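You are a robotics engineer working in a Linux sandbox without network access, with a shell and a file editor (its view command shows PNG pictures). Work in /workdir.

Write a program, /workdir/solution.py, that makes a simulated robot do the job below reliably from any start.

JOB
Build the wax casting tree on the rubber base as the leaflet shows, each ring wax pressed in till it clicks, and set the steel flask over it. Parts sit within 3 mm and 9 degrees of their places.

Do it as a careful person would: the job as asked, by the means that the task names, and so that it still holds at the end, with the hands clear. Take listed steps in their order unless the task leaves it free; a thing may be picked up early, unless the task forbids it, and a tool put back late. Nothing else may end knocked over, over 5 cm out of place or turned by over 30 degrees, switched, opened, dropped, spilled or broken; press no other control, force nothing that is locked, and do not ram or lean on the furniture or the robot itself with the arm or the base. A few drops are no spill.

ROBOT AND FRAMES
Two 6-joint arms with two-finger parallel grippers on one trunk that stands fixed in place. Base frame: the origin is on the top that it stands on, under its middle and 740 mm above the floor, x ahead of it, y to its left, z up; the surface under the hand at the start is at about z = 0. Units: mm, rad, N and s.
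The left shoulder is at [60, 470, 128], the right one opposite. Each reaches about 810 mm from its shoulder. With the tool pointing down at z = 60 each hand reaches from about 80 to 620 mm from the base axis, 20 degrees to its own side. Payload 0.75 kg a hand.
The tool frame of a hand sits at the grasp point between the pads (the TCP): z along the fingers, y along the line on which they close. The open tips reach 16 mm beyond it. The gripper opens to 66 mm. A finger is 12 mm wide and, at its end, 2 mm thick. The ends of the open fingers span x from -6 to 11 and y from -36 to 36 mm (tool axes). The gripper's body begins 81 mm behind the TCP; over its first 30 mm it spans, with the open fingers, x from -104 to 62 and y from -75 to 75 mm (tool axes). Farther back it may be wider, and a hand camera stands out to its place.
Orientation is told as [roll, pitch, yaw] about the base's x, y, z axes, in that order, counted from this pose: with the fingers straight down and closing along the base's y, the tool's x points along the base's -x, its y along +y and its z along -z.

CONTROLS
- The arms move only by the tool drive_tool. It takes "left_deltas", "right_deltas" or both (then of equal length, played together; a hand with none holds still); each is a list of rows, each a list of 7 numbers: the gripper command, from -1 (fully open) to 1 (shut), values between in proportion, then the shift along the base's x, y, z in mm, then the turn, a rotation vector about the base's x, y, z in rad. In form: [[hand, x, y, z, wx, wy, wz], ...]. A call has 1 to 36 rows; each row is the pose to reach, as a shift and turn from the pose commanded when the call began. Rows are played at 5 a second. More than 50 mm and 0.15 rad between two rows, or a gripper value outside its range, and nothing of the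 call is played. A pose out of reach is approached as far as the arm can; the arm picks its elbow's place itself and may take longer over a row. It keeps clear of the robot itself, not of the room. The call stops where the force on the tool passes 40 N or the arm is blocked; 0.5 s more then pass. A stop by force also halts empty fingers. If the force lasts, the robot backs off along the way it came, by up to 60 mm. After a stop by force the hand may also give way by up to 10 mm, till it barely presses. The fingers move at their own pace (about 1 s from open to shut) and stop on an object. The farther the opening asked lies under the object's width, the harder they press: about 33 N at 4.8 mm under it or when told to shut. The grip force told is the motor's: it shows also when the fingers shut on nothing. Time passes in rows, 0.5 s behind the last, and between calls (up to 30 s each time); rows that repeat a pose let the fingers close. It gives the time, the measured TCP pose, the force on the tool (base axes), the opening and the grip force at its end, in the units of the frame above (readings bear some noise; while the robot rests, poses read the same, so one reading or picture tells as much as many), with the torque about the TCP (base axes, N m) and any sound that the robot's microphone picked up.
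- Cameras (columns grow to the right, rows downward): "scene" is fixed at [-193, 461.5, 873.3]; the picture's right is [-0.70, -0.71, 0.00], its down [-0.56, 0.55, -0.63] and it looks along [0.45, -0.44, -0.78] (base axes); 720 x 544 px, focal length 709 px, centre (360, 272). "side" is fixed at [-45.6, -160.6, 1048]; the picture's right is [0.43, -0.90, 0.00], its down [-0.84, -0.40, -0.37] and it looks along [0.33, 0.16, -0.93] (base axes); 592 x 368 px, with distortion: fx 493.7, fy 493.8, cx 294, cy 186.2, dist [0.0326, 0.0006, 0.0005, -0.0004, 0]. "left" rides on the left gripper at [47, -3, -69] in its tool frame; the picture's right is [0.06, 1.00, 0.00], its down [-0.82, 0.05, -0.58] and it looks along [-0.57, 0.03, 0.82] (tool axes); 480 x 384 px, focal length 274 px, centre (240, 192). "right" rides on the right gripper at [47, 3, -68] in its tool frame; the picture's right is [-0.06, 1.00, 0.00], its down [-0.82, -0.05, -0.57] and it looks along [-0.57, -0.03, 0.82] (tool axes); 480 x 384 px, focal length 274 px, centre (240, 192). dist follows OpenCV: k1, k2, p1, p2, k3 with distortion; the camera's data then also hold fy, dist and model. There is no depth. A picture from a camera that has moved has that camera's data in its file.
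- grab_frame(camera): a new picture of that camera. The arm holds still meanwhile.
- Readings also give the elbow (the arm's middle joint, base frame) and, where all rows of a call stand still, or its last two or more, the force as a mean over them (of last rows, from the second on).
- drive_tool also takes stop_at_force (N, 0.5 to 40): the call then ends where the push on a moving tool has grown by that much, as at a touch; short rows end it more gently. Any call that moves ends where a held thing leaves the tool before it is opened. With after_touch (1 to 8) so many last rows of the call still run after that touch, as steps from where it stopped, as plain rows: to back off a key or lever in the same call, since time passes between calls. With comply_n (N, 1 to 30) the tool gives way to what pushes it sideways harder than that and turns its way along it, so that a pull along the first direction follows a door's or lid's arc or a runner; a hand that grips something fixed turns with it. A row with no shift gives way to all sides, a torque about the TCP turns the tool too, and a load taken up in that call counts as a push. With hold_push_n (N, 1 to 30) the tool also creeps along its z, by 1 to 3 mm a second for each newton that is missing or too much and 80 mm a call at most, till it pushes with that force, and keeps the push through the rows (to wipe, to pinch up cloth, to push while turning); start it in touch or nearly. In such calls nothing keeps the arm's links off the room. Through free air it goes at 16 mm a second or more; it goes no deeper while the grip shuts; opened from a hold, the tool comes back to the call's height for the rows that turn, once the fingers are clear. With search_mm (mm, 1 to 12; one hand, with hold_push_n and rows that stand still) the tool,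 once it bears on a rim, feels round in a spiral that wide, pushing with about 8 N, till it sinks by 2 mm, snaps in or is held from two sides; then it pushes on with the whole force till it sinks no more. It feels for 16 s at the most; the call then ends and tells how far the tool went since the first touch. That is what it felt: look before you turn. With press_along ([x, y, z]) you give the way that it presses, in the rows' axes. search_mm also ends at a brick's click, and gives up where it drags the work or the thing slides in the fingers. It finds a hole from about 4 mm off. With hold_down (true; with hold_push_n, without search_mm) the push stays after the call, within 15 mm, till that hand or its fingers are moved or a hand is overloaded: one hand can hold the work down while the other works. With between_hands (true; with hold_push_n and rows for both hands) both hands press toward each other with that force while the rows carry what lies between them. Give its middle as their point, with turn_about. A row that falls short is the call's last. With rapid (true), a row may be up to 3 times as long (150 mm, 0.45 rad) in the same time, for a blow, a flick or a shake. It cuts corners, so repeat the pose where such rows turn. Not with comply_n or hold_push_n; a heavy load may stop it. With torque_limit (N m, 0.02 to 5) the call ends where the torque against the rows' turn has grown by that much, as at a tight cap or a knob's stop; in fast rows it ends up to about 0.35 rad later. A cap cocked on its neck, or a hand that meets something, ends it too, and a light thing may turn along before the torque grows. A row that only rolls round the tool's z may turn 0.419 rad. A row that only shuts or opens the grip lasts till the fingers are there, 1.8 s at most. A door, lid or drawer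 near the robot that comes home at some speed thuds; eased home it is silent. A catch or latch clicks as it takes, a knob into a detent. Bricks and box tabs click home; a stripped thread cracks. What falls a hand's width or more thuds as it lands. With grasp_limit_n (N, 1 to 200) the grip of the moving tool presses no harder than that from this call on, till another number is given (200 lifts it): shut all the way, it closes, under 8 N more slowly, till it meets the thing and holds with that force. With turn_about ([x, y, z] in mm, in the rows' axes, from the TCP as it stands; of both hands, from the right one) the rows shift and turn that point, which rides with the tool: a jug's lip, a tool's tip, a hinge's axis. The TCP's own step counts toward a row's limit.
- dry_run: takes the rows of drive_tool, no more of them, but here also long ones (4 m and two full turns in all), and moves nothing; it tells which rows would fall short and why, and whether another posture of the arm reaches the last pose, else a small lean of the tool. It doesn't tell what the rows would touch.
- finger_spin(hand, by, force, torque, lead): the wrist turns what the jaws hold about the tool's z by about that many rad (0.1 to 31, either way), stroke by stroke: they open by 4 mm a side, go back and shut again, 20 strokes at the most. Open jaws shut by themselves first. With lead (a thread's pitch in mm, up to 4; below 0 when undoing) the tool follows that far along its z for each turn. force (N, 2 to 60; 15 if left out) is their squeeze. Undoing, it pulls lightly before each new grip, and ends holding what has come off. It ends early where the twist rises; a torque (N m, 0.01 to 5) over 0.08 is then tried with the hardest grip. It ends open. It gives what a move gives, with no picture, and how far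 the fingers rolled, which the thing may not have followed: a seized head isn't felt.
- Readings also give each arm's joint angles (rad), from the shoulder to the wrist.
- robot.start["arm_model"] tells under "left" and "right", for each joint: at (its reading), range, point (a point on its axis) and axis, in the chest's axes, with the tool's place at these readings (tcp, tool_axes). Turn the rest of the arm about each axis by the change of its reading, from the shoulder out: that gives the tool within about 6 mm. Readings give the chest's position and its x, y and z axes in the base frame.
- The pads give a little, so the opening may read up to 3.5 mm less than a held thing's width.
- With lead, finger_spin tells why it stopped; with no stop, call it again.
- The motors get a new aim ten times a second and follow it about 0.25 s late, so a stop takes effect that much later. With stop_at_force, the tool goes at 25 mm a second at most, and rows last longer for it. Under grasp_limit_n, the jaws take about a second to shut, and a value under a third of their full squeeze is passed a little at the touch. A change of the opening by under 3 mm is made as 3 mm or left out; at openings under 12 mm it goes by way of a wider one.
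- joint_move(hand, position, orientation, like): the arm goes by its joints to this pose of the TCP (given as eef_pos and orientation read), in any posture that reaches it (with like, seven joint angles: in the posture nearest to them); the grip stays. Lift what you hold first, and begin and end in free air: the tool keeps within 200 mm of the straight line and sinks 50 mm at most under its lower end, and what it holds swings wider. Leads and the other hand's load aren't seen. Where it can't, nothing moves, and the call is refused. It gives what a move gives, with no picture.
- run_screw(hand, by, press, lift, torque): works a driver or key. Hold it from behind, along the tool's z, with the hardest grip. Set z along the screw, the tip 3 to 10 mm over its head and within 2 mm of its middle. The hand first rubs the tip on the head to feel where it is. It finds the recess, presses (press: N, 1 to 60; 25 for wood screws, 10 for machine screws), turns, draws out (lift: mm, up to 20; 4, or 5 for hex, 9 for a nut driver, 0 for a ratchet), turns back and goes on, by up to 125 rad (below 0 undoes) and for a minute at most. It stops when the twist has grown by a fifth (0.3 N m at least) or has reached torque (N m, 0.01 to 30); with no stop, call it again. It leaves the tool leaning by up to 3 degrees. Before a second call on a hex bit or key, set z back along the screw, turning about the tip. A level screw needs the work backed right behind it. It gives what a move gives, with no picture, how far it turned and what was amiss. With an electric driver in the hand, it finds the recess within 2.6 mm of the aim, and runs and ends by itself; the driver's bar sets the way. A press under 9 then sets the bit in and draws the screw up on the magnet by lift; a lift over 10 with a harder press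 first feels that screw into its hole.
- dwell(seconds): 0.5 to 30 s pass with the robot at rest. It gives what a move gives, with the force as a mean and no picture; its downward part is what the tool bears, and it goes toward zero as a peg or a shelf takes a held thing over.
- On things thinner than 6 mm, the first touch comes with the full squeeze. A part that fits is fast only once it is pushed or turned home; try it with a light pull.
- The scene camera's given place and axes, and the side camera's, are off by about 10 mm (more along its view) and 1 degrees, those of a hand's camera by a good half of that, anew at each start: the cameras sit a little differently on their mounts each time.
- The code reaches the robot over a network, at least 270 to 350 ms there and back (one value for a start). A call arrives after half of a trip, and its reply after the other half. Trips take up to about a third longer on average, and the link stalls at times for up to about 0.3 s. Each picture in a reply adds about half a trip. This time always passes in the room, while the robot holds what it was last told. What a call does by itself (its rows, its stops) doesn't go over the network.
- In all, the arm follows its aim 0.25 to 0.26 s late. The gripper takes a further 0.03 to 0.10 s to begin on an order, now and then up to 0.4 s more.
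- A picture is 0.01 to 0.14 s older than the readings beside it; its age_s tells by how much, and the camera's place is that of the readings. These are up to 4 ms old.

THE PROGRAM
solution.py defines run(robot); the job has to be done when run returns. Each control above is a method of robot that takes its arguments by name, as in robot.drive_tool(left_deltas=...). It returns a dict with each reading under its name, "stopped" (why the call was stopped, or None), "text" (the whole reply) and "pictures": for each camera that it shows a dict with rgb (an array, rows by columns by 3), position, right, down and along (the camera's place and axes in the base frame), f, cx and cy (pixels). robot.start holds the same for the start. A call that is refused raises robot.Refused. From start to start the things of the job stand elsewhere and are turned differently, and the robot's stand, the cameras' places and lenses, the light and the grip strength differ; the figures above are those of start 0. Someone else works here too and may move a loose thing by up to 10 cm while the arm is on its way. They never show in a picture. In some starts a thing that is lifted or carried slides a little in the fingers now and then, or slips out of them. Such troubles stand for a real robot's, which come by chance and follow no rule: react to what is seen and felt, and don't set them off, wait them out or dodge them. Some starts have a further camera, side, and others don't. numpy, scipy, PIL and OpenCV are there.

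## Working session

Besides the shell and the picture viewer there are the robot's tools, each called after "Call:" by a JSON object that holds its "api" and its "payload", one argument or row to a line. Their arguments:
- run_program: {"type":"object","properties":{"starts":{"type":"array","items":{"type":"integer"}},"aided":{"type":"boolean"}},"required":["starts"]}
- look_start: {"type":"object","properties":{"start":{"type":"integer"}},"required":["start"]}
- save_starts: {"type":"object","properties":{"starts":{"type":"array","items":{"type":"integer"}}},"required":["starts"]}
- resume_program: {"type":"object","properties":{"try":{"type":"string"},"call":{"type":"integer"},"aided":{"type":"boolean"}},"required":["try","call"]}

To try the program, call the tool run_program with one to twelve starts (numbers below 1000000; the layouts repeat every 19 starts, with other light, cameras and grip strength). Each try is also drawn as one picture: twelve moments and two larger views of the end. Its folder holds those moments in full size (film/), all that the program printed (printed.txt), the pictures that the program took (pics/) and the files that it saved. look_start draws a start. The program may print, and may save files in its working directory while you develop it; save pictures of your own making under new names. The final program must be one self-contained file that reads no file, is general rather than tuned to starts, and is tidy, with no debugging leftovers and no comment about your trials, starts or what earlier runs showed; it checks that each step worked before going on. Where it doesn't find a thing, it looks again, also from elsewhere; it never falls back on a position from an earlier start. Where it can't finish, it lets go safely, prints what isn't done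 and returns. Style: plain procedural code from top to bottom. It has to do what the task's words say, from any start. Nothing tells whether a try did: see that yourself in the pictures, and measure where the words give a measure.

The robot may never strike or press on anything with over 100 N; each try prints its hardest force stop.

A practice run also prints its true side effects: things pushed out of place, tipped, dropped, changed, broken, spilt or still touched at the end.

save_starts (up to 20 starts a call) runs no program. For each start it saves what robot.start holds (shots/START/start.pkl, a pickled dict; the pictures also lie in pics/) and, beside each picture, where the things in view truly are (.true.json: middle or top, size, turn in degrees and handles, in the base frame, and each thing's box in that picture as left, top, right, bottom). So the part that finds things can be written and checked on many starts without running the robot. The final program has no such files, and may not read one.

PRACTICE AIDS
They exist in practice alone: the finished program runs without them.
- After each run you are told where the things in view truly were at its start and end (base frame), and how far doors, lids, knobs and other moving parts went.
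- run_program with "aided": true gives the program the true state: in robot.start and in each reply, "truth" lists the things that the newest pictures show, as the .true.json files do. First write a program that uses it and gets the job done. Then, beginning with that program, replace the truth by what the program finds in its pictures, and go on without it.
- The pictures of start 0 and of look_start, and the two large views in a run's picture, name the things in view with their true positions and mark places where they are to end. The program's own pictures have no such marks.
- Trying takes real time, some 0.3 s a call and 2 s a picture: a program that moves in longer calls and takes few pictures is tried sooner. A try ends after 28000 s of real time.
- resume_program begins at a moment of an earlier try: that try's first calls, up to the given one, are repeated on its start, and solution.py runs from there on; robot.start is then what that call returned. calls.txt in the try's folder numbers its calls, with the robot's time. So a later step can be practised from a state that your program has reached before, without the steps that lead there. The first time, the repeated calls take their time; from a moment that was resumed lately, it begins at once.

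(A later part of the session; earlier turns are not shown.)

```bash
cd /workdir && cat src/p5.py src/p6.py
```

```text
# ---------------------------------------------------------------- keeping clear

# Gripper rail, camera, bracket and wrist in the hand's frame, as lowest and highest corner.
HAND_BOXES = np.array([[(-34, -75, -127), (26, 75, -96)], [(26, -25, -135), (59, 25, -79)],
                       [(-108, -30, -165), (-30, 30, -116)], [(-35, -40, -245), (35, 40, -127)]], float)


def other(arm):
    return world.arms[arm is world.arms[0]]


def cloud_of(things):
    return np.concatenate([apply(place(t), t.shape.cloud) for t in things])


def obstacles(arm):
    """Points on everything but what the arm holds, and on the other hand."""
    hand = np.concatenate([box(*corners.T.ravel())[::9, 0] for corners in HAND_BOXES])
    return np.r_[cloud_of(all_but(*world.astray, *load(arm)) + tree()), apply(other(arm).T, hand)]


def outside(margins):
    return norm(np.maximum(margins, 0)) + np.minimum(margins.max(-1), 0)


def elbow_room(arm, hand):
    """How far the upper arm and the wrist stay inside the table's edge, beyond which a wall may stand."""
    q = joints(arm, hand @ inv(TIPS)) - arm.errors[:6]
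    outward = max(arm.side * UPPER_ARM[2] * np.sin(q[1]) * np.sin(q[0]),
                  arm.side * (apply(hand, [-40, 0, -140]) - arm.shoulder)[1] + 30)
    return 90 - outward


def clearance(arm, hand, opening, points):
    """The room left around the fingers, and around the rest of the hand and the forearm."""
    origins = chain(arm, joints(arm, hand @ inv(TIPS)))[0]
    elbow, forearm = origins[2], origins[3] - origins[2]
    tall = points[points[:, 2] > origins[3, 2] - 110] - elbow
    body = norm(tall - np.outer(np.clip(tall @ forearm / FOREARM ** 2, 0, 1), forearm)).min(initial=99) - 45
    body = min(body, 10 + 4 * (elbow_room(arm, hand) - 10))
    local = apply(inv(hand), points)
    local = local[(abs(local - [-25, 0, -110]) < [125, 115, 160]).all(1)]
    for low, high in HAND_BOXES:
        body = min(body, outside(np.maximum(low - local, local - high)).min(initial=99),
                   hand[2, 3] + np.minimum(hand[2, :3] * low, hand[2, :3] * high).sum())
    x, y, z = local.T
    y = abs(y) - opening / 2
    x0, x1, y0, y1 = (np.interp(-z, [-s[4] for s in FINGER], [s[k] for s in FINGER]) for k in range(4))
    margins = np.c_[np.maximum(x0 - x, x - x1), np.maximum(y0 - y, y - y1), np.maximum(z, -96 - z)]
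    return outside(margins).min(initial=99), body


def raised(arm, hand, height, inward=0.):
    """The pose at another height, moved toward or away from the shoulder as far as the arm needs."""
    toward = np.r_[arm.shoulder[:2] - hand[:2, 3], 0]
    poses = [shift(*toward / norm(toward) * (inward + d) + (height - hand[2, 3]) * UP) @ hand
             for d in sorted(range(-160, 130, 5), key=abs)]
    return next((T for T in poses if joint_room(arm, T) > -.02 and elbow_room(arm, T) > 13), poses[0])


def route_room(arm, poses, points, near):
    """The room for the hand and its load, step by step on the way through these poses."""
    carried = apply(inv(arm.T), cloud_of(load(arm)))[::5] if load(arm) else np.zeros((1, 3))
    rooms = []
    for q in subdivide(np.array([joints_for(arm, T) for T in poses]), .09):
        hand = true_hand(arm, chain(arm, np.clip(q, JOINT_LOW, JOINT_HIGH))[2])
        cargo = apply(hand, carried)
        rooms.append(min(25, cargo[:, 2].min(), near.query(cargo, distance_upper_bound=25)[0].min(),
                         *clearance(arm, hand, arm.opening, points)))
        if rooms[-1] < min(rooms[0], 0):
            break
    return rooms


def climb(arm, hand, height):
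    return [hand] + [raised(arm, hand, z) for z in np.linspace(hand[2, 3], max(height, hand[2, 3]), 4)[1:]]


def travel(arm, goal):
    """Goes up, across as low as is safe, and down to the goal."""
    points, lowest = obstacles(arm), max(min(arm.T[2, 3], goal[2, 3]), 55)
    near, routes, safe = cKDTree(points), [], lowest
    if apart(arm.T, goal) > 80:  # high enough for loose things, wherever someone may have put them
        line = np.linspace(arm.T[:2, 3], goal[:2, 3])
        hanging = arm.T[2, 3] - cloud_of(load(arm))[:, 2].min() if load(arm) else 0
        safe = max([lowest] + [cloud_of([t])[:, 2].max() + hanging + 20 for t in world.things
                               if t.rest and norm(line - t.T[:2, 3]).min() < t.shape.radius + 170])
    heights = [*np.arange(safe, 330, 30), *np.arange(safe - 20, lowest, -30)]
    for inward, height in [(d, h) for d in (0, 60, -60, 140) for h in heights]:
        up, down = climb(arm, arm.T, height), climb(arm, goal, height)
        across = [up[-1], *[raised(arm, T, T[2, 3], inward) for T in (up[-1], down[-1]) if inward], down[-1]]
        room = min(route_room(arm, across, points, near))
        for rooms in [route_room(arm, leg, points, near) for leg in (up, down) if room > 0]:
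            if min(rooms) < min(rooms[0] - 3, 8):
                room = min(room, *rooms)
        routes.append((room, up + across + down[::-1]))
        if room > 21:
            break
    room, poses = max(routes, key=first)
    if room < 2:
        raise Trouble('there is no clear way for the arm')
    pin_aim(arm)
    poses = [T for T, before in zip(poses[1:-1], poses) if norm(diff(T, before)) > .01] + [goal]
    move(arm, [aim_for(arm, T) for T in poses], 30 if load(arm) else 42)


def steer(arm, goal, step=6., free=True):
    """Moves the hand straight to the goal, leading each joint by the lag that it has in that direction."""
    way = diff(goal, arm.T)
    count = int(max(norm(way[:3]) / step, norm(way[3:]) / .06)) + 1
    path = np.array([joints_for(arm, nudge(arm.T, way * k / count)) for k in range(count + 1)])
    if abs(np.diff(path, axis=0)).max() > .5:
        raise Trouble('the arm cannot follow a straight line there')
    rising = .5 + np.clip((path[-1] - path[0]) / .003, -.5, .5)
    share = np.array([1 - rising, rising])
    move(arm, np.r_[path, path[-1:]] - (share * lags(arm, path[-1])).sum(0))
    if free:
        arm.lag += .35 * share * np.clip(joints(arm, arm.read) - path[-1], -.02, .02)


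def settle_at(arm, goal, tolerance=1., tries=3, **how):
    for _ in range(tries):
        steer(arm, goal, **how)
        if norm(diff(arm.T, goal) * [1, 1, .6, 30, 30, 30]) < tolerance:
            break


def park(arm):
    if norm(arm.T[:3, 3] - view_pose(arm, *PARKED)[:3, 3]) > 40:
        travel(arm, view_pose(arm, *PARKED))


def visit(arm, goal):
    park(other(arm))
    travel(arm, goal)


# ---------------------------------------------------------------- planning

TILTS = (0, .25, -.25, .5, -.5)
ROUND = np.arange(12) * PI / 6
RINGS = ('blue', 'green', 'purple')
# The turns after which each kind of thing is the same as before.
SYMMETRIES = dict(rod=QUARTERS, runner=QUARTERS, flask=[turn(z=a) for a in ROUND],
                  spacer=[turn(z=a) @ flip for a in ROUND for flip in (shift(), shift(z=34) @ turn(x=PI))],
                  **{kind: QUARTERS[::2] for kind in RINGS})
SOCKETS = [(0, BRANCH), (BRANCH, 0), (-BRANCH, 0), (0, -BRANCH)]  # from the back to the front


def fan(point, yaws, tilts, width, depth=0., cost=0.):
    """Grasps about a point of a thing: the hand's pose in the thing's frame, the width, and a price."""
    return [Record(T=point @ turn(z=yaw) @ turn(y=tilt) @ DOWN @ shift(z=depth), width=width, cost=cost)
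            for yaw in yaws for tilt in tilts]


def grasps(kind):
    """What lies flat is taken at half a right angle, so that the opposite lean stands it up."""
    square, across, steep = ROUND[::3], ROUND[3::6], (1.25, PI / 2, 1.9)
    if kind == 'rod':
        return (fan(shift(z=33), square, TILTS, 8.) + fan(shift(z=33), square, [.785], 8., -1)
                + fan(shift(z=38), square, steep, 8., 1.5))
    if kind == 'runner':
        found = [g for tilt in TILTS for g in fan(shift(z=2.2 + 5 * abs(tilt)), square + PI / 4, [tilt], 23.4)]
        for socket in [quarter @ shift(BRANCH, 0, 6) for quarter in QUARTERS]:
            found += fan(socket, ROUND[[0, 1, 5, 6, 7, 11]], TILTS + (.8, -.8), 10.2, 2.5, 14)
            found += fan(socket @ turn(x=PI), (0, PI), (.95, -.95), 10.2, 1, 14)
            found += fan(socket @ turn(x=PI), (0, PI), (0, .5, -.5, 1.5, -1.5, 2, -2), 10.2, 2.5, 40)
        return found
    if kind == 'spacer':
        return [g for end in SYMMETRIES[kind][:2] for z in (20, 26)
                for g in fan(end @ shift(z=z), ROUND, TILTS + (.785,), 17.8, 3, (z - 20) / 3)
                ] + fan(shift(z=17), ROUND, [PI / 2], 17.8, 6)
    if kind == 'flask':
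        return [g for bearing in ROUND for g in fan(turn(z=bearing) @ shift(0, 43.7, 102), (0, PI), TILTS, 2.7)]
    found = fan(shift(z=-3.7), across, TILTS, 21.3, 1) + fan(shift(z=-3.7), across, (.65, .785), 21.3, 0, 2)
    found += fan(shift(z=-3), across, [.95], 21.3, .6, 2)
    for roll in (0, .4, -.4):
        price = 2 + 5 * abs(roll)
        found += fan(turn(y=roll) @ shift(z=3), across, [2.15], 21.3, .6, price)
        found += fan(turn(y=roll + PI) @ shift(z=-3.7), across, [.785], 21.3, 0, price)
        for side in (roll, roll + PI):
            found += fan(turn(y=side), across, steep, 21.3, 1.4, price)
            found += fan(turn(y=side) @ shift(x=9.2), across, [PI / 2], 3.8, 1.8, price + 12)
    if kind == 'blue':
        found += fan(shift(), across, [-.65], 21.3, 4.5, 3) + fan(shift(), across, [-.8], 21.3, 4.5, 8)
    height, width = dict(blue=(3.5, 7.2), green=(2, 9.8), purple=(5, 14))[kind]
    return found + fan(shift(z=height), (0, PI), TILTS, width)


def stem_hidden(thing, T, camera):
    """The shares of a plain ring's stem, the only sign of its roll, that its band and the rod hide from a camera."""
    if thing.kind != 'blue':
        return np.zeros(2)
    sight = cKDTree(np.linspace(apply(T, -STEM_TIP * UP), camera[:3, 3], 120))
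    band, rod = apply(T, thing.shape.centres[thing.shape.centres[:, 2] > -10]), cloud_of([part('rod', 'red')])
    return np.clip([1 - sight.query(band)[0].min() / 3, 2 - sight.query(rod)[0].min() / 3], 0, 1)


def pose_cost(arm, hand, opening, points, rise, slack=0.):
    """How awkward a pose of the hand is; infinite where it is out of reach or would touch something."""
    lean = np.arccos(np.clip(-hand[2, 2], -1, 1))
    if lean > 1 + .15 * slack or hand[2, 3] + slack < abs(hand[2, :2]) @ [4.9, opening / 2]:
        return np.inf
    room = min(joint_room(arm, hand), joint_room(arm, shift(z=rise) @ hand)) + .04 * slack
    if room < .03 or elbow_room(arm, shift(z=rise) @ hand) < 8 - 6 * slack:
        return np.inf
    by_fingers, by_body = np.add(clearance(arm, hand, opening, points), [2.3 * slack, 6 * slack])
    if by_fingers < .8 or by_body < 10:
        return np.inf
    stretch = max(0, .85 - joints(arm, hand @ inv(TIPS))[2])
    return .4 / room + 25 * stretch + 16 / (by_fingers + 1) + 40 / by_body + 5 * lean - hand[2, 0] + 8 * abs(hand[2, 1])


def surroundings(spot, *ignored):
    """Points on the things around a spot, thinned out with distance."""
    points = cloud_of(all_but(*ignored))
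    return np.r_[points[norm(points[:, :2] - spot) < 70], points[::7]]


def options(thing, poses, margin, rise, slack=0.):
    """The ways in which an arm can hold a thing at one of the poses, the least awkward first."""
    points, found = surroundings(poses[0][:2, 3], thing), []
    for grasp in grasps(thing.kind):
        for arm in world.arms:
            cost, k = min((pose_cost(arm, T @ grasp.T, grasp.width + margin, points, rise, slack), k)
                          for k, T in enumerate(poses))
            if cost < np.inf:
                found.append(Record(cost=cost + grasp.cost, arm=arm, grasp=grasp, thing=thing, goal=poses[k],
                                    opening=grasp.width + margin, exit=UP, rest=None))
    return sorted(found, key=lambda way: way.cost)


def ways_to_take(thing, slack):
    """The options for picking a thing up, each with a direction in which it and the hand come clear."""
    points, body, found = surroundings(thing.T[:2, 3], thing), cloud_of([thing]), []
    exits = [(0, UP)]
    if not thing.rest:
        near = cKDTree(points)
        exits = sorted(((sum(near.query(body + s * way)[0].min() < 2.5 for s in range(8, 60, 4)) - way[2], way)
                        for way in np.r_[[UP], .6 * circle(12) + .8 * UP, .8 * circle(12) + .6 * UP]), key=first)
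    for way in options(thing, [thing.T], 12 - 4 * slack, 35, slack):
        for price, way.exit in exits[:12]:
            if all(pose_cost(way.arm, shift(*s * way.exit) @ thing.T @ way.grasp.T, way.opening, points, 0, slack)
                   < np.inf for s in (8, 20, 35)):
                way.cost += 4 * price
                found.append(way)
                break
    return found


def free_spots(thing, *ends):
    """Spots of the table with room for a thing, those nearest to the given poses first."""
    spots = grid(20, 480, -400, 400, 20)
    room = cKDTree(cloud_of(all_but(thing))[:, :2]).query(spots)[0] - min(thing.shape.radius, 46)
    detour = sum(norm(spots - T[:2, 3]) ** 2 for T in ends) ** .5 + 4 * np.maximum(45 - room, 0)
    return spots[room > 16][np.argsort(detour[room > 16])]


def good_rests(kind):
    """The ways to leave a thing on the table, as (name, pose) with each of its like sides up."""
    found = {}
    for rest, (lie, _) in RESTS[kind].items():
        if rest == ('lying' if kind in RINGS + ('rod',) else 'upright'):
            found.update({tuple((lie @ S)[2].round(2)): (rest, lie @ S) for S in SYMMETRIES[kind]})
    return list(found.values())


def best_way(ways, T, points):
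    """Of these ways to hold a thing, the one that suits the pose T best, with the cost of both."""
    return min(((w.cost + pose_cost(w.arm, T @ w.grasp.T, w.grasp.width + 12, points, 35), w) for w in ways), key=first)


def plan_relay(takes, mounts):
    """Where to set a thing down so that it can be taken again, by either arm, in a way that mounts it."""
    thing, plans = takes[0].thing, []
    reach = 560 + 44 * (thing.kind == 'flask')
    for rest, lie in good_rests(thing.kind):
        now, later = ([w for w in ways if (lie @ w.grasp.T)[2, 2] < -.54][:30] for ways in (takes, mounts))
        spots = [spot for spot in free_spots(thing, thing.T, world.base.T)
                 if all(any(norm(spot - w.arm.shoulder[:2]) < reach for w in ways) for ways in (now, later))]
        for spot in spots[:12] + spots[12:200:8]:
            points = surroundings(spot, thing)
            for T in [on_table(*spot, yaw) @ lie for yaw in ROUND]:
                price = best_way(later, T, points)[0]
                if price < min((plan.cost for plan in plans), default=np.inf):
                    cost, way = best_way(now, T, points)
                    plans.append(Record(**{**vars(way), 'cost': cost + price, 'goal': T, 'rest': rest}))
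    return plans


def plan_move(things, seat, rise):
    """The best next move for one of these things: to the seat, to a resting pose, or else just into the open."""
    for slack in (0, .5, 1):
        plans, choices = [], []
        for thing in things:
            takes = ways_to_take(thing, slack)
            turns = QUARTERS if slack and thing.kind in RINGS else SYMMETRIES[thing.kind]
            mounts = options(thing, [seat @ S for S in turns], 0, rise, slack)
            for way in mounts:
                way.cost += stem_hidden(thing, way.goal, way.goal @ way.grasp.T @ way.arm.camera) @ [12, 6]
            mounts = sorted((way for way in mounts if way.grasp.cost < 10), key=lambda way: way.cost)
            for take in takes:
                plans += [Record(**{**vars(take), 'cost': take.cost + way.cost, 'goal': seat}) for way in mounts
                          if way.arm is take.arm and np.array_equal(way.grasp.T, take.grasp.T)]
                if thing.rest in (None, 'inverted'):
                    plans.append(Record(**{**vars(take), 'cost': take.cost + 40, 'goal': None}))
            if takes and mounts:
                choices.append((takes, mounts))
        for takes, mounts in choices:
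            if min((plan.cost for plan in plans), default=np.inf) > takes[0].cost + mounts[0].cost + 16:
                plans += plan_relay(takes, mounts)
        if min((plan.cost for plan in plans), default=np.inf) < np.inf:
            return min(plans, key=lambda plan: plan.cost)
    raise Trouble(f'neither arm can bring the {title(things[0])} to its place')


def choose_front():
    """Turns the base's frame by quarters till a leaning hand comes at the tree most easily from its -y side."""
    def cost(arm, T):
        return min(pose_cost(arm, T @ shift(z=90) @ turn(z=-PI / 2) @ turn(y=.85) @ DOWN, 22, points, 20), 99)

    def effort(T):
        greens = min(sum(cost(arm, T @ shift(*socket)) for socket in SOCKETS)
                     + .005 * sum(norm(t.T[:3, 3] - arm.shoulder) for t in loose('green', 'green'))
                     for arm in world.arms)
        return greens + min(cost(arm, T @ Q) for arm in world.arms for Q in QUARTERS[1::2])

    base, points = world.base, surroundings(world.base.T[:2, 3], *tree())
    base.T = min((base.T @ Q for Q in QUARTERS), key=effort)
```

```bash
cd /workdir && cat src/p7.py
```

```text
# ---------------------------------------------------------------- watching

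def free_sight(pic):
    """The part of a picture that the fingers and their load leave free."""
    hiding = fingers(pic) + [(t.shape, pic.hand @ inv(pic.arm.T) @ place(t), t.colour) for t in load(pic.arm)]
    return cv2.erode((render(pic, hiding) == 0).astype(np.uint8), np.ones((5, 5)), borderValue=0)


def find_opening(pic, frames, edge, spread):
    """Near these frames, the pose at which an edge is darkest inside and brightest outside, with that contrast."""
    spots = [shift(*spot) for spot in grid(-spread, spread, -spread, spread, .25)]
    poses = (np.array(frames)[:, None] @ spots).reshape(-1, 4, 4)
    sides = [project(pic, edge * (1 + d / norm(edge).min()) @ poses[:, :3, :3].swapaxes(1, 2) + poses[:, None, :3, 3])
             for d in (-.55, .55)]
    shown = np.minimum(*[sample(free_sight(pic), pixels, cv2.INTER_NEAREST) for pixels in sides])
    inner, outer = (sample(pic.rgb[..., 0].astype(np.float32), pixels) for pixels in sides)
    merit = (np.tanh(3 * (outer - inner) / (outer + inner + 10)) * shown).mean(1)
    best = poses[merit.argmax()]
    near = (merit > .9 * merit.max()) & (abs(poses - best).max((1, 2)) < 1) & (poses[:, :3, 0] @ best[:3, 0] > .9)
    if not near.any():
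        return best, 0.
    offset = np.average([diff(T, best) for T in poses[near]], 0, merit[near] - .9 * merit.max())
    return nudge(best, offset), merit.max()


def find_hole(pic):
    """Turns the base's frame till its square hole lies on the dark square in the picture; tells whether that shows."""
    base, side = world.base, np.c_[np.full(9, 4.3), np.linspace(-3.6, 3.6, 9), np.zeros(9)]
    frames = [base.T @ shift(z=22) @ turn(z=yaw) for yaw in np.radians(np.arange(-55, 56))]
    hole, contrast = find_opening(pic, frames, np.concatenate([apply(Q, side) for Q in QUARTERS]), 1.5)
    log('hole', f'{contrast:.2f}', diff(hole, frames[55]) * DEG, np.degrees(yaw_of(hole)) % 90)
    if contrast > .3:
        base.T = base.T @ turn(z=(yaw_of(inv(base.T) @ hole) + PI / 4) % (PI / 2) - PI / 4)
    return contrast > .3


def find_socket(pic, frame, spread):
    return find_opening(pic, [frame], 2.1 * circle(24), spread)


def refit_rod(pic, rod):
    """The mounted rod leans in its hole; the dark socket in its top shows which way."""
    if any(t.kind in RINGS for t in load(rod)):
        return True
    plumb = place(rod.owner) @ rod.seat
    top, contrast = find_socket(pic, plumb @ shift(z=76), 4.5)
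    x, y, _ = apply(inv(plumb), top[:3, 3]) / 76
    log('refit rod', f'{contrast:.2f}', np.r_[x, y] * 76)
    if contrast > .5:
        rod.T = rod.seat @ turn(-y, x)
    return contrast > .5


def cover(pic, thing):
    """The share of a thing's visible pixels that have its colour."""
    drawn = render(pic, [(thing.shape, place(thing), thing.colour)] + neighbours(pic, [thing])) == 1
    return (pic.masks[thing.colour][drawn] > .3).sum() / max(drawn.sum(), 100) if thing.colour in pic.masks else 0


def play_of(thing):
    """The larger moves that a mounted thing can make: a runner tips toward a socket, and a loose ring swivels."""
    if thing.kind == 'runner':
        return [Q @ shift(10 + 8 * a) @ turn(y=a) @ shift(-10) @ inv(Q) for Q in QUARTERS for a in (.1, .2)]
    return [turn(z=a) for a in np.arange(-1.4, 1.5, .4) if thing.kind in RINGS and not thing.clicked]


def refit(pic, thing, slide=0):
    """Updates a resting or mounted thing from a picture; tells whether it shows there, or None if it is hidden."""
    swivel = 1e-4 if thing.kind in ('base', 'flask', 'spacer') and thing.rest != 'lying' else .1
    reaches = (20, 14, 10, 6, 4, 2) if slide and thing.kind == 'flask' else (8, 6, 4, 2)
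    if thing.rest:
        rock = dict(purple=(.01, .14), rod=(.03, .03)).get(thing.kind, (.01, .01))
        anchor = settled(thing) if slide else pose(settled(thing)[:3, :3], thing.T[:3, 3])
        prior = trust([*((6, 6, 1.5) if slide else (2, 2, .8)), *rock, swivel], upright(anchor))
    elif thing.owner is None:
        anchor, prior = thing.T, trust([2, 2, 1, .05, .05, .05])
    elif thing.kind == 'rod':
        return refit_rod(pic, thing)
    else:
        play = .7 if thing.kind == 'spacer' else 2
        anchor = place(thing.owner) @ thing.seat @ turn(z=yaw_of(thing.T))
        prior = trust([play, play, play / 2, .05, .05, swivel])
    if slide and thing is world.base and load(thing):  # the tree shows better than the base under it
        result = fit(pic, [thing], prior, 0, (3, 2), anchor, fit(pic, tree(), prior, slide, reaches, anchor).T)
    else:
        result = max((fit(pic, [thing], prior, s, reaches, anchor) for s in {slide, 0}), key=lambda r: r.score)
    if thing.owner and result.score < .9:
        rivals = [fit(pic, [thing], prior, slide, reaches, anchor @ T, anchor @ T) for T in play_of(thing)]
        result = max([result] + [r for r in rivals if r.score > result.score + .05], key=lambda r: r.score)
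    log('refit', thing.kind, f'{result.score:.2f} {result.length:.0f}', diff(result.T, place(thing)) * DEG, diff(result.T, anchor)[2:] * DEG[2:])
    if result.length * norm(result.T[:3, 3] - pic.T[:3, 3]) / pic.f < min(1.6 * thing.shape.radius, 55):
        return None
    if result.score < .55:
        return bool(cover(pic, thing) > .8)
    put(thing, result.T, thing.owner)
    return True


def mismatch(pic, thing, T):
    """The pixels that belie a pose of a thing, against its own: its colour beside it, and other colours within it."""
    items, coloured = [(thing.shape, T, thing.colour)] + neighbours(pic, [thing]), pic.masks[thing.colour] > .5
    labels, blobs = render(pic, items), cv2.connectedComponents(grow(coloured, 5))[1]
    alike = np.array([False] + [colour == thing.colour for _, _, colour in items])[labels]
    beside = coloured & (grow(alike, 5) == 0) & np.isin(blobs, blobs[labels == 1])
    within = ~coloured & (pic.luma > 45) & (grow(labels != 1, 5) == 0)
    return (beside.sum() + within.sum()) / ((labels == 1).sum() + 100)


def refit_held(pic, thing):
    """Updates where a thing sits between the fingers, even if it has slid; tells whether it shows there."""
    def judged(result):
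        result.wrong = mismatch(pic, thing, result.T) if ring else 0.
        result.merit = result.score * (result.length > 60) - 2 * result.wrong - .1 * norm(diff(result.T, before)[3:])
        return result

    before, ring = place(thing), thing.kind in RINGS
    roll = np.r_[0, 0, 0, before[:3, 1]] * .15 * (ring and stem_hidden(thing, before, pic.T).max() < .7)
    firm, slack = (np.linalg.inv(np.linalg.inv(trust(play, pic.hand, before)) + np.outer(roll, roll))
                   for play in ([1.5, .4, 1, .04, .06, .04], [7, 1, 5, .15, .3, .15]))
    result = judged(fit(pic, [thing], firm, 0, (8, 5, 3, 2), pic.hand @ thing.gripped))
    moved = diff(result.T, pic.hand @ thing.gripped)
    strained = moved @ firm @ moved > 6
    if strained or result.score < .72 or result.wrong > .02:
        starts = [before @ turn(y=a) for a in (np.arange(-1.2, 1.3, .3) if ring else [0])]
        slid = max((judged(fit(pic, [thing], slack, slide, (18, 14, 10, 8, 5, 3, 2)[0 if slide else 3:], T, T))
                    for slide in (0, 40) for T in starts), key=lambda r: r.merit)
        plain = not ring or slid.wrong < .8 * result.wrong - .012
        log('slid?', f'{result.score:.2f} {result.wrong:.3f} > {slid.score:.2f} {slid.wrong:.3f} {moved @ firm @ moved:.1f}')
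        if slid.length > 60 and slid.score > result.score + (-.03 if strained else .08 if plain else .25):
            log('SLID', diff(inv(pic.hand) @ slid.T, thing.gripped) * DEG)
            result, thing.gripped = slid, inv(pic.hand) @ slid.T
    log('held', thing.kind, f'{result.score:.2f} {result.length:.0f} {result.wrong:.3f}', diff(inv(pic.hand) @ result.T, thing.gripped) * DEG)
    if result.score < .45 or result.length < 60:
        return result.length < 60 or cover(pic, thing) > .5
    put(thing, result.T, pic.arm)
    if roll.any():
        thing.gripped = thing.gripped @ turn(y=diff(inv(thing.gripped) @ thing.T, shift())[4])
    return True


def mark_astray(*things):
    world.astray += [t for t in things if not any(t is u for u in world.astray)]


def lineage(thing):
    return lineage(thing.owner) + [thing] if hasattr(thing, 'kind') else []


def watch(arm, thing=None, slide=0):
    """Looks at what the hand holds, and at a thing with all that it is mounted on."""
    pic, rod = look(arm), part('rod', 'red')
    if rod.owner is world.base and any(t.kind == 'runner' for t in lineage(thing)):
        refit_rod(pic, rod)
    for held in load(arm):
        if not refit_held(pic, held):
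            raise Trouble(f'the {title(held)} does not show in the fingers')
    unseen = [t for t in lineage(thing) if refit(pic, t, slide if t.owner is None else slide // 3) is False]
    if unseen and unseen[-1] is thing:
        mark_astray(*unseen)
        raise Trouble(f'the {title(thing)} does not show where it was')
    return pic


def find_tree_turn(pic):
    """After the base was moved: the turn at which the parts on it fit the picture best."""
    base, found = world.base, []
    for T in [base.T @ turn(z=yaw) for yaw in np.arange(-PI / 2, PI / 2, .1)]:
        base.T = T
        result = fit(pic, load(base), trust([2, 2, 1, .02, .02, .05]))
        found.append((result.score, T @ turn(z=diff(result.T, place(load(base)[0]))[5])))
    base.T = max(found, key=first)[1]


# ---------------------------------------------------------------- searching

def come_to_rest(thing):
    """Names the way in which a loose thing rests; one that is propped on something gets no name."""
    heights, thing.rest = cloud_of([thing])[:, 2], None
    for rest, (lie, _) in RESTS[thing.kind].items():
        T = min((thing.T @ S for S in SYMMETRIES[thing.kind]), key=lambda T: norm(T[2, :3] - lie[2, :3]).round(3))
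        guess, resting = new_thing(thing.kind, thing.colour, T, rest), apply(lie, thing.shape.cloud)[:, 2]
        if (norm(T[2, :3] - lie[2, :3]) < .8 and abs(np.ptp(heights) - np.ptp(resting)) < 3.4
                and abs(heights.mean() - resting.mean()) < 3.5
                and (rest != 'racked' or holder_of(guess)) and apart(T, world.base.T) > 52):
            thing.T, thing.rest = settled(guess), rest
            return


def look_from(arm, view):
    visit(arm, view)
    if not load(arm) and arm.opening < 60:
        set_opening(arm, 66)
    return look(arm)


def views_around(point, count):
    """Poses from which one hand sees a point from near by, and from sides as different as can be."""
    arm, views = min(world.arms, key=lambda a: norm(a.shoulder - point) + .1 * norm(a.T[:3, 3] - point)), []
    points = surroundings(point[:2], *load(arm))
    for grasp in fan(shift(*point), ROUND, (0, .35, -.7), 0):
        for distance in (60, 90, 120, 150):
            hand = grasp.T @ shift(z=-distance)
            if hand[2, 3] > 75 and joint_room(arm, hand) > .05 and min(clearance(arm, hand, 66, points)) > 22:
                views.append((hand, apply(hand, arm.camera[:3, 3]) - point))
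                break
    chosen = sorted(views, key=lambda view: norm(diff(view[0], arm.T)[3:]))[:1]
    while 0 < len(chosen) < count:
        chosen.append(min(views, key=lambda v: max(v[1] @ c[1] / norm(c[1]) for c in chosen) / norm(v[1])))
    return [(arm, hand) for hand, _ in chosen]


def stray_pixels(pic, thing):
    """Where a picture shows a thing's colour and no other known thing accounts for it."""
    known = all_but(thing, *world.astray)
    labels = render(pic, [(t.shape, place(t), t.colour) for t in known])
    alike = np.isin(labels, [k + 1 for k, t in enumerate(known) if t.colour == thing.colour or t.kind == 'leaflet'])
    stray = (pic.masks[thing.colour] > .5) & (grow(alike, 7) == 0)
    return cv2.morphologyEx(stray.astype(np.uint8), cv2.MORPH_OPEN, np.ones((2, 2)))


def fit_views(pics, thing):
    """Fits a thing's whole pose to several pictures; tells how well it explains them."""
    prior = trust([6, 6, 6, .25, .25, .25])
    for reaches in ((7, 5), (4, 3), (2,)):
        fits = [fit(pic, [thing], prior, 0, reaches) for pic in pics]
        pull = sum((f.info + prior / 9) @ diff(f.T, thing.T) for f in fits)
        thing.T = nudge(thing.T, np.linalg.solve(sum(f.info + prior / 9 for f in fits), pull))
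    drawn = np.array([render(pic, [(thing.shape, thing.T, thing.colour)] + neighbours(pic, [thing])) == 1
                      for pic in pics])
    right = (drawn & [pic.masks[thing.colour] > .5 for pic in pics]).sum()
    overlap = right / ((drawn | [pic.stray for pic in pics]).sum() + 1)
    return (overlap + sum(f.score * f.length for f in fits) / (sum(f.length for f in fits) + 20)) / 2


def make_out(pics, thing, point):
    """The pose, however it is turned, in which a thing near the point explains the pictures; or None."""
    shape = thing.shape
    for margin in (45, 12):
        rays = []
        for pic in pics:
            middle, distance = project(pic, point), norm(point - pic.T[:3, 3])
            near = norm(np.indices(pic.luma.shape).T.swapaxes(0, 1) - middle[::-1]) * distance / pic.f
            pic.stray = (stray_pixels(pic, thing) > 0) & (near < shape.radius + margin)
            if pic.stray.sum() > 40:
                way = ray(pic, np.argwhere(pic.stray).mean(0)[::-1])
                rays.append((pic, (np.eye(3) - np.outer(way, way) / (way @ way)) * pic.stray.sum() * distance ** 2))
        if len(rays) < 2:
            return None
        point = np.linalg.lstsq(sum(A for _, A in rays), sum(A @ pic.T[:3, 3] for pic, A in rays), rcond=None)[0]
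    random = np.random.default_rng(0)
    area = norm(np.cross(shape.quads[:, 2] - shape.quads[:, 0], shape.quads[:, 3] - shape.quads[:, 1]))
    body = random.choice(shape.centres, 110, p=area / area.sum())
    turns, misfit = Rotation.random(2500, random).as_matrix(), 0
    for pic, _ in rays:
        pixels = project(pic, (body - body.mean(0)) @ turns.swapaxes(1, 2) + point).astype(np.float32)
        seen = random.choice(np.argwhere(pic.stray)[:, ::-1], 40).astype(np.float32)
        gap = cv2.distanceTransform((pic.masks[thing.colour] < .5).astype(np.uint8), cv2.DIST_L2, 3)
        misfit += np.minimum(sample(gap, pixels), 5).mean(1) + np.mean([norm(pixels - s).min(1) for s in seen], 0)
    guesses = []
    for R in turns[np.argsort(misfit)[[*range(12), *range(12, 60, 4)]]]:
        thing.T = pose(R, point - R @ body.mean(0))
        guesses.append((fit_views(pics, thing), thing.T))
    thing.T = max(guesses, key=first)[1]
    merit = fit_views(pics, thing)
    log('make_out', thing.kind, point, f'{merit:.2f}', np.sort([g[0] for g in guesses])[::-3], thing.T[:3, 3], thing.T[2, :3])
    return thing.T if merit > .55 else None


def inspect(thing, point):
    """Looks at a spot from all sides; if the thing lies there, notes how, and tells so."""
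    pics, before = [look_from(*view) for view in views_around(point, 4)], thing.T
    if make_out(pics, thing, point) is None:
        thing.T = before
        return False
    if thing.kind == 'rod':  # only its socket tells its ends apart
        thing.T = max((thing.T, thing.T @ shift(z=76) @ turn(x=PI)), key=lambda T: max(
            [find_socket(pic, T @ shift(z=76), 1)[1] for pic in pics if apply(inv(T), pic.T[:3, 3])[2] > 100] or [.2]))
    come_to_rest(thing)
    return True


def recognise_again(pics, thing):
    """Takes over the pose of such a thing if the newest picture shows one that rests free; tells whether it does."""
    world.things = all_but(thing)
    if thing.kind == 'flask':
        found = [find_flask(pics[-4:], grid(-40, 600, -520, 520, 5))] if len(pics) > 2 else []
    else:
        near = cKDTree(cloud_of(all_but(*world.astray))[:, :2])
        found = [t for t in detect(pics[-1], thing.colour) if t.kind == 'base' or t.merit > .78 and t.kind != 'rod'
                 and t.rest != 'racked' and near.query(cloud_of([t])[:, :2])[0].min() > 6]
    world.things.append(thing)
    found = [t for t in found if t and t.kind == thing.kind]
    if found:
        match = min(found, key=lambda t: apart(t.T, thing.T))
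        keep_turn = turn(z=yaw_of(thing.T) - yaw_of(match.T)) if thing.kind == 'base' else shift()
        thing.T, thing.rest = settled(match) @ keep_turn, match.rest
    return bool(found)


def search(thing):
    """Finds a thing again that is not where it was thought to be: first near by, then all over the table."""
    last, owner = apply(place(thing), thing.shape.middle), thing.owner
    if owner:
        for view in views_around(last, 4):
            pic = look_from(*view)
            if [refit(pic, t, 8) for t in lineage(thing)][-1]:
                return
        put(thing, place(thing), None)
        mark_astray(*[t for t in load(thing) if not t.clicked])
    arm = min(world.arms, key=lambda a: norm(a.T[:2, 3] - last[:2]))
    x, y, _ = last - arm.shoulder
    views = [(arm, view_pose(arm, aside - arm.side * np.arctan2(y, x), np.clip(np.hypot(x, y) + out, 220, 490),
                             180, swivel, .1, 0))
             for aside, out, swivel in ((0, 30, 0), (-.15, -30, 1), (.15, -30, -1), (0, -70, 0))]
    views += [(a, view_pose(a, *view) @ turn(z=swivel))
              for swivel in (.3, -.3) for a in (arm, other(arm)) for view in VIEWS]
    pics, inspected = [], []
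    for view in views:
        pics = pics[-3:] + [look_from(*view)]
        if recognise_again(pics, thing):
            if thing is world.base and load(thing):
                find_tree_turn(pics[-1])
            return log('FOUND', thing.kind, thing.rest, thing.T[:3, 3])
        if thing.kind not in ('base', 'flask'):
            stray = stray_pixels(pics[-1], thing)
            count, blobs, _, centres = cv2.connectedComponentsWithStats(grow(stray, 7))
            for k in range(1, count):
                spot = ground(pics[-1], centres[k], 15)
                area = stray[blobs == k].sum() * (norm(spot - pics[-1].T[:3, 3]) / pics[-1].f) ** 2
                if (area > .2 * thing.shape.radius ** 2 and -100 < spot[0] < 620 and abs(spot[1]) < 560
                        and sum(norm(spot - s) < 40 for s in inspected) < 2):
                    inspected.append(spot)
                    if inspect(thing, spot):
                        if owner and norm(thing.T[:3, 3] - (place(owner) @ thing.seat)[:3, 3]) < 4:
                            put(thing, thing.T, owner)
                        return log('FOUND', thing.kind, thing.rest, thing.T[:3, 3])
    raise Trouble(f'the {title(thing)} is nowhere to be seen')
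```

```bash
cd /workdir && cat src/p2.py; cat ed.py pl.py pla.sh pe.sh lg.sh res.py
```

```text
# ---------------------------------------------------------------- pictures

HUES = dict(red=(-20, 10), orange=(10, 24), wood=(24, 39), yellow=(39, 60), green=(110, 165),
            blue=(205, 245), purple=(255, 305))


def colour_cast(rgb):
    pixels = rgb[::4, ::4].reshape(-1, 3).astype(float)
    grey = pixels[(pixels.min(1) > 60) & (np.ptp(pixels, axis=1) < .3 * pixels.max(1))]
    return np.median(grey / grey.mean(1, keepdims=True), 0) if len(grey) else np.ones(3)


def develop(pic):
    """Adds brightness, colour and a soft mask for each colour of thing to a picture."""
    image = (pic.rgb / pic.arm.cast).astype(np.float32)
    ycc = cv2.cvtColor(image, cv2.COLOR_RGB2YCrCb)
    pic.luma, pic.chroma = ycc[..., 0].copy(), ycc[..., 1:].copy()
    hue, sat, value = cv2.split(cv2.cvtColor(cv2.GaussianBlur(image, (0, 0), .7), cv2.COLOR_RGB2HSV))
    hue = (hue + 30) % 360 - 30
    vivid = np.clip((sat * value - 4) / (value * .11 + 4) - .5, 0, 1)
    pic.masks = {name: vivid * ((hue > a) & (hue <= b)) for name, (a, b) in HUES.items()}
    pic.masks['black'] = (1 - vivid) * np.clip((88 - pic.luma) / 16, 0, 1)
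    return pic


def project(pic, points):
    P = (points - pic.T[:3, 3]) @ pic.T[:3, :3]
    return P[..., :2] / np.maximum(P[..., 2:], 1) * pic.f + pic.centre


def ray(pic, pixel):
    return pic.T[:3, :3] @ np.r_[(pixel - pic.centre) / pic.f, 1]


def ground(pic, pixel, z):
    """The point at height z that a pixel shows."""
    way = ray(pic, pixel)
    return pic.T[:3, 3] + way * (z - pic.T[2, 3]) / min(way[2], -.05)


def in_view(pic, pixels, border=4):
    return ((pixels > border) & (pixels < np.array(pic.rgb.shape[1::-1]) - 1 - border)).all(-1)


def sample(image, pixels, mode=cv2.INTER_LINEAR):
    return cv2.remap(image, pixels.astype(np.float32), None, mode, borderMode=cv2.BORDER_REPLICATE)


def grow(mask, size):
    return cv2.dilate(mask.astype(np.uint8), np.ones((size, size)))


def fingers(pic):
    return [(SHAPES['finger'], pic.hand @ shift(y=pic.opening / 2), 'black'),
            (SHAPES['thumb'], pic.hand @ shift(y=-pic.opening / 2), 'black')]


def render(pic, items):
    """A picture of the (shape, pose, colour) items in which a pixel holds its item's number."""
    labels = np.zeros(pic.rgb.shape[:2], np.uint8)
    faces, numbers = [], []
    for k, (shape, T, _) in enumerate(items):
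        eye = apply(inv(T), pic.T[:3, 3])
        quads = apply(T, shape.quads[(shape.normals * (shape.centres - eye)).sum(1) < 0])
        faces.append(quads[((quads - pic.T[:3, 3]) @ pic.T[:3, 2]).min(1) > 4])
        numbers += [k + 1] * len(faces[-1])
    faces = np.concatenate(faces)
    corners = (project(pic, faces) * 16).round().astype(np.int32)
    for k in np.argsort(-norm(faces.mean(1) - pic.T[:3, 3])):
        cv2.fillConvexPoly(labels, corners[k], numbers[k], 8, 4)
    return labels


def neighbours(pic, group):
    """The fingers, and the other things that may overlap the group in the picture."""
    def cone(thing):
        way = apply(place(thing), thing.shape.middle) - pic.T[:3, 3]
        return way / norm(way), np.arcsin(min(1, thing.shape.radius / norm(way)))
    cones = [cone(t) for t in group]
    items = fingers(pic)
    for thing in all_but(*group):
        way, width = cone(thing)
        if thing.colour and any(way @ w > np.cos(width + a) for w, a in cones):
            items.append((thing.shape, place(thing), thing.colour))
    return items


def outline(pic, items, k, labels):
    """Points of item k's visible outline, with outward normals and lengths in the picture."""
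    shape, T, colour = items[k]
    point, along, n1, n2 = shape.edges.swapaxes(0, 1)
    view = point - apply(inv(T), pic.T[:3, 3])
    side = (n1 * view).sum(1)
    top = (point[:, 2] > 119.9) & (colour == 'steel')
    rim = top & (norm(point[:, :2]) < 44)  # of the flask's rim, the inner edge shows best
    keep = (side * (n2 * view).sum(1) < 0) & ~top | rim
    keep[keep] = in_view(pic, project(pic, apply(T, point[keep])))
    points = apply(T, point[keep])
    if not keep.any():
        return points, np.zeros((0, 2)), np.zeros(0)
    pixels = project(pic, points)
    step = project(pic, apply(T, (point + along)[keep])) - pixels
    length = norm(step) + 1e-9
    normal = step[:, ::-1] * [1, -1] * (np.sign(side[keep]) / length)[:, None]
    seen = sample(labels, pixels[:, None] + normal[:, None] * np.array([[-.7], [2], [3.5]]), cv2.INTER_NEAREST)
    alike = np.array([False] + [c == colour for _, _, c in items])
    good = (seen[:, 0] == k + 1) & (rim[keep] | ~alike[seen[:, 1:]].any(1))
    return points[good], normal[good], np.minimum(length[good], 6)


def find_edges(pic, colour, pixels, normal, reach):
    """Where along each normal this colour ends, and whether such an edge shows."""
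    s = np.arange(-reach - 3, reach + 3.1, .5)
    lines = pixels[:, None] + normal[:, None] * s[:, None]
    luma = sample(pic.luma, lines)
    slope = luma[:, 8:-4] - luma[:, 4:-8]
    if colour == 'steel':
        slope, weight = abs(slope), .5
    elif colour == 'black':
        weight = .3 * np.clip((145 - luma[:, 2:-10]) / 45, 0, 1)
    else:
        mask = sample(pic.masks[colour], lines)
        chroma = sample(pic.chroma, lines) * (100 / (cv2.GaussianBlur(luma, (0, 1), 2.2) + 15))[..., None] ** .3
        slope = np.hypot(norm(chroma[:, 8:-4] - chroma[:, 4:-8]), .55 * slope)
        shaded = .15 * (luma[:, 2:-10] < 35) * (reach < 4)  # in deep shade, a face shows no colour
        weight = np.maximum.reduce([mask[:, :-12], mask[:, 4:-8], shaded]) * (1 - .9 * mask[:, 11:-1])
    s = s[7:-7]
    a, b, c = slope[:, :-2], slope[:, 1:-1], slope[:, 2:]
    merit = (slope * weight)[:, 1:-1] * np.exp(-.5 * (s / reach) ** 2) * ((b >= a) & (b > c))
    best = np.arange(len(pixels)), merit.argmax(1)
    offset = s[best[1]] + np.clip(.25 * (a - c)[best] / np.minimum((a - 2 * b + c)[best], -1e-6), -.5, .5)
    return pixels + normal * offset[:, None], merit[best] > 1.5


def slide_onto(pic, items, count, reach):
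    """The picture shift that lays the first items best on their colours."""
    labels = render(pic, items)
    x, y, w, h = cv2.boundingRect(((labels > 0) & (labels <= count)).astype(np.uint8))
    if w == 0:
        return np.zeros(2)
    clear = render(pic, fingers(pic)) == 0
    grid = np.arange(-reach, reach + 1)
    merit = -.02 * (grid[:, None] ** 2 + grid ** 2)
    for colour in {c for _, _, c in items[:count]} - {'steel'}:
        own = np.isin(labels[y:y + h, x:x + w], [k + 1 for k in range(count) if items[k][2] == colour])
        mask = np.pad((pic.masks[colour] - .4) * clear, reach)[y:y + h + 2 * reach, x:x + w + 2 * reach]
        merit = merit + cv2.matchTemplate(mask, own.astype(np.float32), cv2.TM_CCORR)
    return np.array(cv2.minMaxLoc(merit)[3], float) - reach


def fit(pic, group, prior, slide=0, reaches=(6, 4, 2), anchor=None, start=None):
    """Fits things that move as one to a picture, giving a new pose of the first of them.

    prior tells how well the anchor (by default the present pose) is known.
    The score is the share of the visible outline that lies on edges.
    """
    T = place(group[0])
    anchor = T if anchor is None else anchor
    members = [(t.shape, inv(T) @ place(t), t.colour) for t in group]
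    others, T = neighbours(pic, group), T if start is None else start
    result, blur = Record(T=T, score=0., length=0., info=np.zeros((6, 6))), 0.
    if slide:
        middle = apply(T, group[0].shape.middle)
        pixel = project(pic, middle)
        moved = slide_onto(pic, [(s, T @ G, c) for s, G, c in members] + others, len(group), slide)
        J = (project(pic, middle + np.eye(3)) - pixel).T
        T = shift(*np.linalg.solve(J.T @ J + prior[:3, :3] * .01, J.T @ moved)) @ T
    for reach in reaches:
        items = [(s, T @ G, c) for s, G, c in members] + others
        labels = render(pic, items)
        rows = []
        for k, thing in enumerate(group):
            points, normal, length = outline(pic, items, k, labels)
            if len(points):
                rows.append((apply(inv(T), points), normal, length,
                             *find_edges(pic, thing.colour, project(pic, points), normal, reach)))
        if not rows:
            return result
        local, normal, length, edge, found = (np.concatenate(column) for column in zip(*rows))
        for _ in range(4):
            points = apply(T, local)
            P = apply(inv(pic.T), points)
            miss = ((edge - project(pic, points)) * normal).sum(1)
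            slope = (np.c_[normal, -(normal * P[:, :2]).sum(1) / P[:, 2]] * pic.f / P[:, 2:]) @ pic.T[:3, :3].T
            J = np.c_[slope, np.cross(points - T[:3, 3], slope)]
            weight = found * length / 8 / (1 + ((miss - blur) / (.3 + reach / 3)) ** 2) ** 2
            share = weight / (weight.sum() + 16)  # blur moves all edges in or out alike
            blur, gain = share @ miss, (J - share @ J).T * weight
            info = gain @ J
            T = nudge(T, np.linalg.solve(info + prior, gain @ miss - prior @ diff(T, anchor)))
        result = Record(T=T, score=length @ (found & (abs(miss) < 1.2)) / length.sum(), length=length.sum(), info=info)
    return result


def recognise(pic, colour, blob, slack):
    """The resting thing that best explains a blob of colour, or None."""
    pixel = np.argwhere(blob).mean(0)[::-1]
    guesses = []
    for kind in KINDS[colour]:
        for rest, (lie, period) in RESTS[kind].items():
            shape, tried = SHAPES[kind], []
            for yaw in np.arange(0, period, PI / 10) if period else [0]:
                T = turn(z=yaw) @ lie
                middle = apply(T, shape.middle)
                T = shift(*(ground(pic, pixel, middle[2]) - middle)) @ T
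                holders = [(t.shape, t.T, t.colour) for t in world.things
                           if rest == 'racked' and t.colour == 'wood' and apart(t.T, T) < t.shape.radius]
                drawn = cv2.findNonZero((render(pic, [(shape, T, colour)] + holders) == 1).astype(np.uint8))
                if drawn is None or not .3 < blob.sum() / len(drawn) < 2.5:
                    continue
                centre = drawn[:, 0].mean(0)
                moved = np.clip((drawn[:, 0] + pixel - centre).round().astype(int), 0, np.array(blob.shape[::-1]) - 1)
                common = blob[moved[:, 1], moved[:, 0]].sum()
                T = shift(*(ground(pic, pixel, middle[2]) - ground(pic, centre, middle[2]))) @ T
                tried.append((common / (len(drawn) + blob.sum() - common), new_thing(kind, colour, T, rest)))
            guesses += sorted(tried, key=lambda g: -g[0])[:3 if period > PI else 1]
    best = None
    for overlap, thing in guesses:
        if overlap > max(.4, max(g[0] for g in guesses) - .2):
            thing.fit = fit(pic, [thing], trust([10, 10, slack, slack / 250, slack / 250, .3]), reaches=(6, 4, 3, 2))
            thing.T = thing.fit.T
            drawn = render(pic, [(thing.shape, thing.T, colour)] + neighbours(pic, [thing])) == 1
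            thing.merit = (thing.fit.score + (drawn & blob).sum() / (drawn | blob).sum()) / 2
            if thing.merit > (best.merit if best else .62):
                best = thing
    return best


def detect(pic, colour, slack=2.):
    """The things of a colour that rest in full view, apart from the known ones."""
    known = [(t.shape, place(t), t.colour) for t in world.things if t.colour == colour or t.kind == 'leaflet']
    labels = render(pic, fingers(pic) + known)
    hidden = grow(np.isin(labels, (1, 2)), 5) > 0
    hidden[[0, -1]] = hidden[:, [0, -1]] = True
    taken = grow(labels > 2, 7) > 0
    mask = (pic.masks[colour] > .5).astype(np.uint8)
    mask = cv2.morphologyEx(mask, cv2.MORPH_OPEN if colour == 'black' else cv2.MORPH_CLOSE, np.ones((3, 3)))
    count, blobs, stats, centres = cv2.connectedComponentsWithStats(mask)
    found = []
    for k in range(1, count):
        x, y, _ = ground(pic, centres[k], 5)
        if stats[k, 4] > 40 and -120 < x < 680 and abs(y) < 600 and norm([x, y, 0] - pic.T[:3, 3]) < 560:
            blob = blobs == k
            if hidden[blob].sum() < .3 * stats[k, 4] ** .5 and taken[blob].mean() < .5:
                found.append(recognise(pic, colour, blob, slack))
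    return [thing for thing in found if thing]


def sub(f,a,b):
    f=f if '/' in f or '.' in f else f'/workdir/src/{f}.py'
    s=open(f).read(); assert s.count(a)==1,(f,a,s.count(a)); open(f,'w').write(s.replace(a,b))
def redef(f,name,text):
    import re
    f=f'/workdir/src/{f}.py'; s=open(f).read()
    m=re.search(r'^def '+name+r'\(.*?(?=^\S|\Z)(?<=\n\n\n)',s,re.S|re.M) or re.search(r'^def '+name+r'\(.*\Z',s,re.S|re.M)
    assert m,name
    open(f,'w').write(s[:m.start()]+(text.strip('\n')+'\n\n\n' if text.strip() else '')+s[m.end():])
from lay import *
import json
def sim(k):
    layout(k);base=world.base;t0=time.time()
    tr=[t for t in json.load(open(f'shots/{k}/pics/000_scene.true.json'))['things'] if 'base' in t['name']]
    if tr: base.T=on_table(*base.T[:2,3],np.radians(tr[0]['yaw']))
    choose_front();out=[]
    steps=[('rod','red',shift(z=6)),('runner','orange',shift(z=22))]+[('blue','blue',shift(*Q,34+COLLAR)) for Q in SOCKETS]+[('spacer','red',shift(z=34)),('runner','yellow',shift(z=68))]+[('green','green',shift(*Q,80+COLLAR)) for Q in SOCKETS]+[('purple','purple',shift(z=82+COLLAR)@QUARTERS[1]),('flask','steel',shift(z=6))]
    for kind,col,seat in steps[:int(__import__('os').environ.get('N',99))]:
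        s=kind[:2].upper()+':'
        for i in range(4):
            try: p=plan_move(loose(kind,col),base.T@seat,dict(rod=42,runner=108-seat[2,3],spacer=74,flask=130).get(kind,33))
            except Trouble: s+='FAIL';t=loose(kind,col)[0];put(t,base.T@seat,base);break
            lean=np.arccos(-(p.goal@p.grasp.T)[2,2].clip(-1,1))
            if kind=='blue' and not p.rest: s+=f'[{p.grasp.width:.0f} {np.arcsin(p.grasp.T[2,0]):.2f}]'
            s+=f'{p.arm.name[0]}{p.cost:.0f}'+('>' if p.rest else f'/{lean:.1f}'.replace('0.','.').replace('/.0',''))
            if p.rest: p.thing.T=p.goal;come_to_rest(p.thing)
            else: put(p.thing,base.T@seat,base);break
        out.append(s)
    print(k,f'{time.time()-t0:.0f}s',' '.join(out),flush=True)
for k in sys.argv[1:]: sim(int(k))
export OMP_NUM_THREADS=1 OPENBLAS_NUM_THREADS=1; (python3 pl.py 0 1 2 3 4 5 6 7 8 9 > /tmp/a.txt 2>&1 &  python3 pl.py 10 11 12 13 14 15 16 17 18 > /tmp/b.txt 2>&1; wait); cat /tmp/a.txt /tmp/b.txt
# pe.sh run from to : compact pecks
./lg.sh $1 $2 $3 all | grep -E "PECK|PLAN|SETB|SLID$|gripped|FOUND" | python3 -c "
import sys,re
o=''
for l in sys.stdin:
    w=l.replace('[',' ').replace(']',' ').split()
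    if w[1]=='PECK' and 'tip' in w: o+=('\n'+w[0] if w[4]=='3.4' and float(w[3])<1.3 else '')+' |%s,%s: %.0f %.0f z%.1f %s'%(w[3],w[4],float(w[6]),float(w[7]),float(w[8]),w[9])+(' L'+w[11] if int(w[11])>4 else '')
    elif w[1]=='PECK': o+='\n'+w[0]+' '+w[2][:3]+' '+' '.join('%.1f'%float(x) for x in w[3:8])
    else: o+='\n'+l.strip().replace(' [0. 0. 1.]','')
print(o)"
# lg.sh run [from call] [to call] [all]
d=$(ls -d /workdir/runs/*$1* | tail -1)
awk -v a=${2:-0} -v b=${3:-99999} '{n=substr($1,2)+0} n>=a&&n<=b' $d/log.txt | { if [ -z "$4" ]; then grep -Ev "refit [a-z]+ (0\.[7-9]|1\.)|refit rod 0\.[4-9]|held [a-z]+ (0\.[7-9]|1\.)"; else cat; fi; } | sed 's/  */ /g; s/\[ /[/g' | cut -c1-140
# res.py folder n [stop after k checkpoints] : builds a solution that resumes from a checkpoint
import sys,glob,os
f=sorted(glob.glob(f'/workdir/runs/*{sys.argv[1]}*'))[-1].split('/')[-1];n=int(sys.argv[2]);k=int(sys.argv[3]) if len(sys.argv)>3 else 10**6
open('/workdir/src/resume.py','w').write(f'''
class _Stop(Exception): pass
_ck=checkpoint
def checkpoint(tag=''):
    _ck(tag)
    if world.robot.n>={n}+{k}: raise _Stop
_rec=recover;_first=[1]
def recover():
    if _first and not {bool(os.environ.get('REC'))}: return _first.pop()
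    if not {bool(os.environ.get('REC') or os.environ.get('GO'))}: raise _Stop
    _rec()
new_arm=lambda name,start:[a for a in world.arms if a.name==name][0]
_run=run
def run(robot):
    resume(robot,{f!r},{n})
    try: _run(world.robot)
    except _Stop: pass
''')
os.system('python3 build.py dev resume');print(f,n)
```

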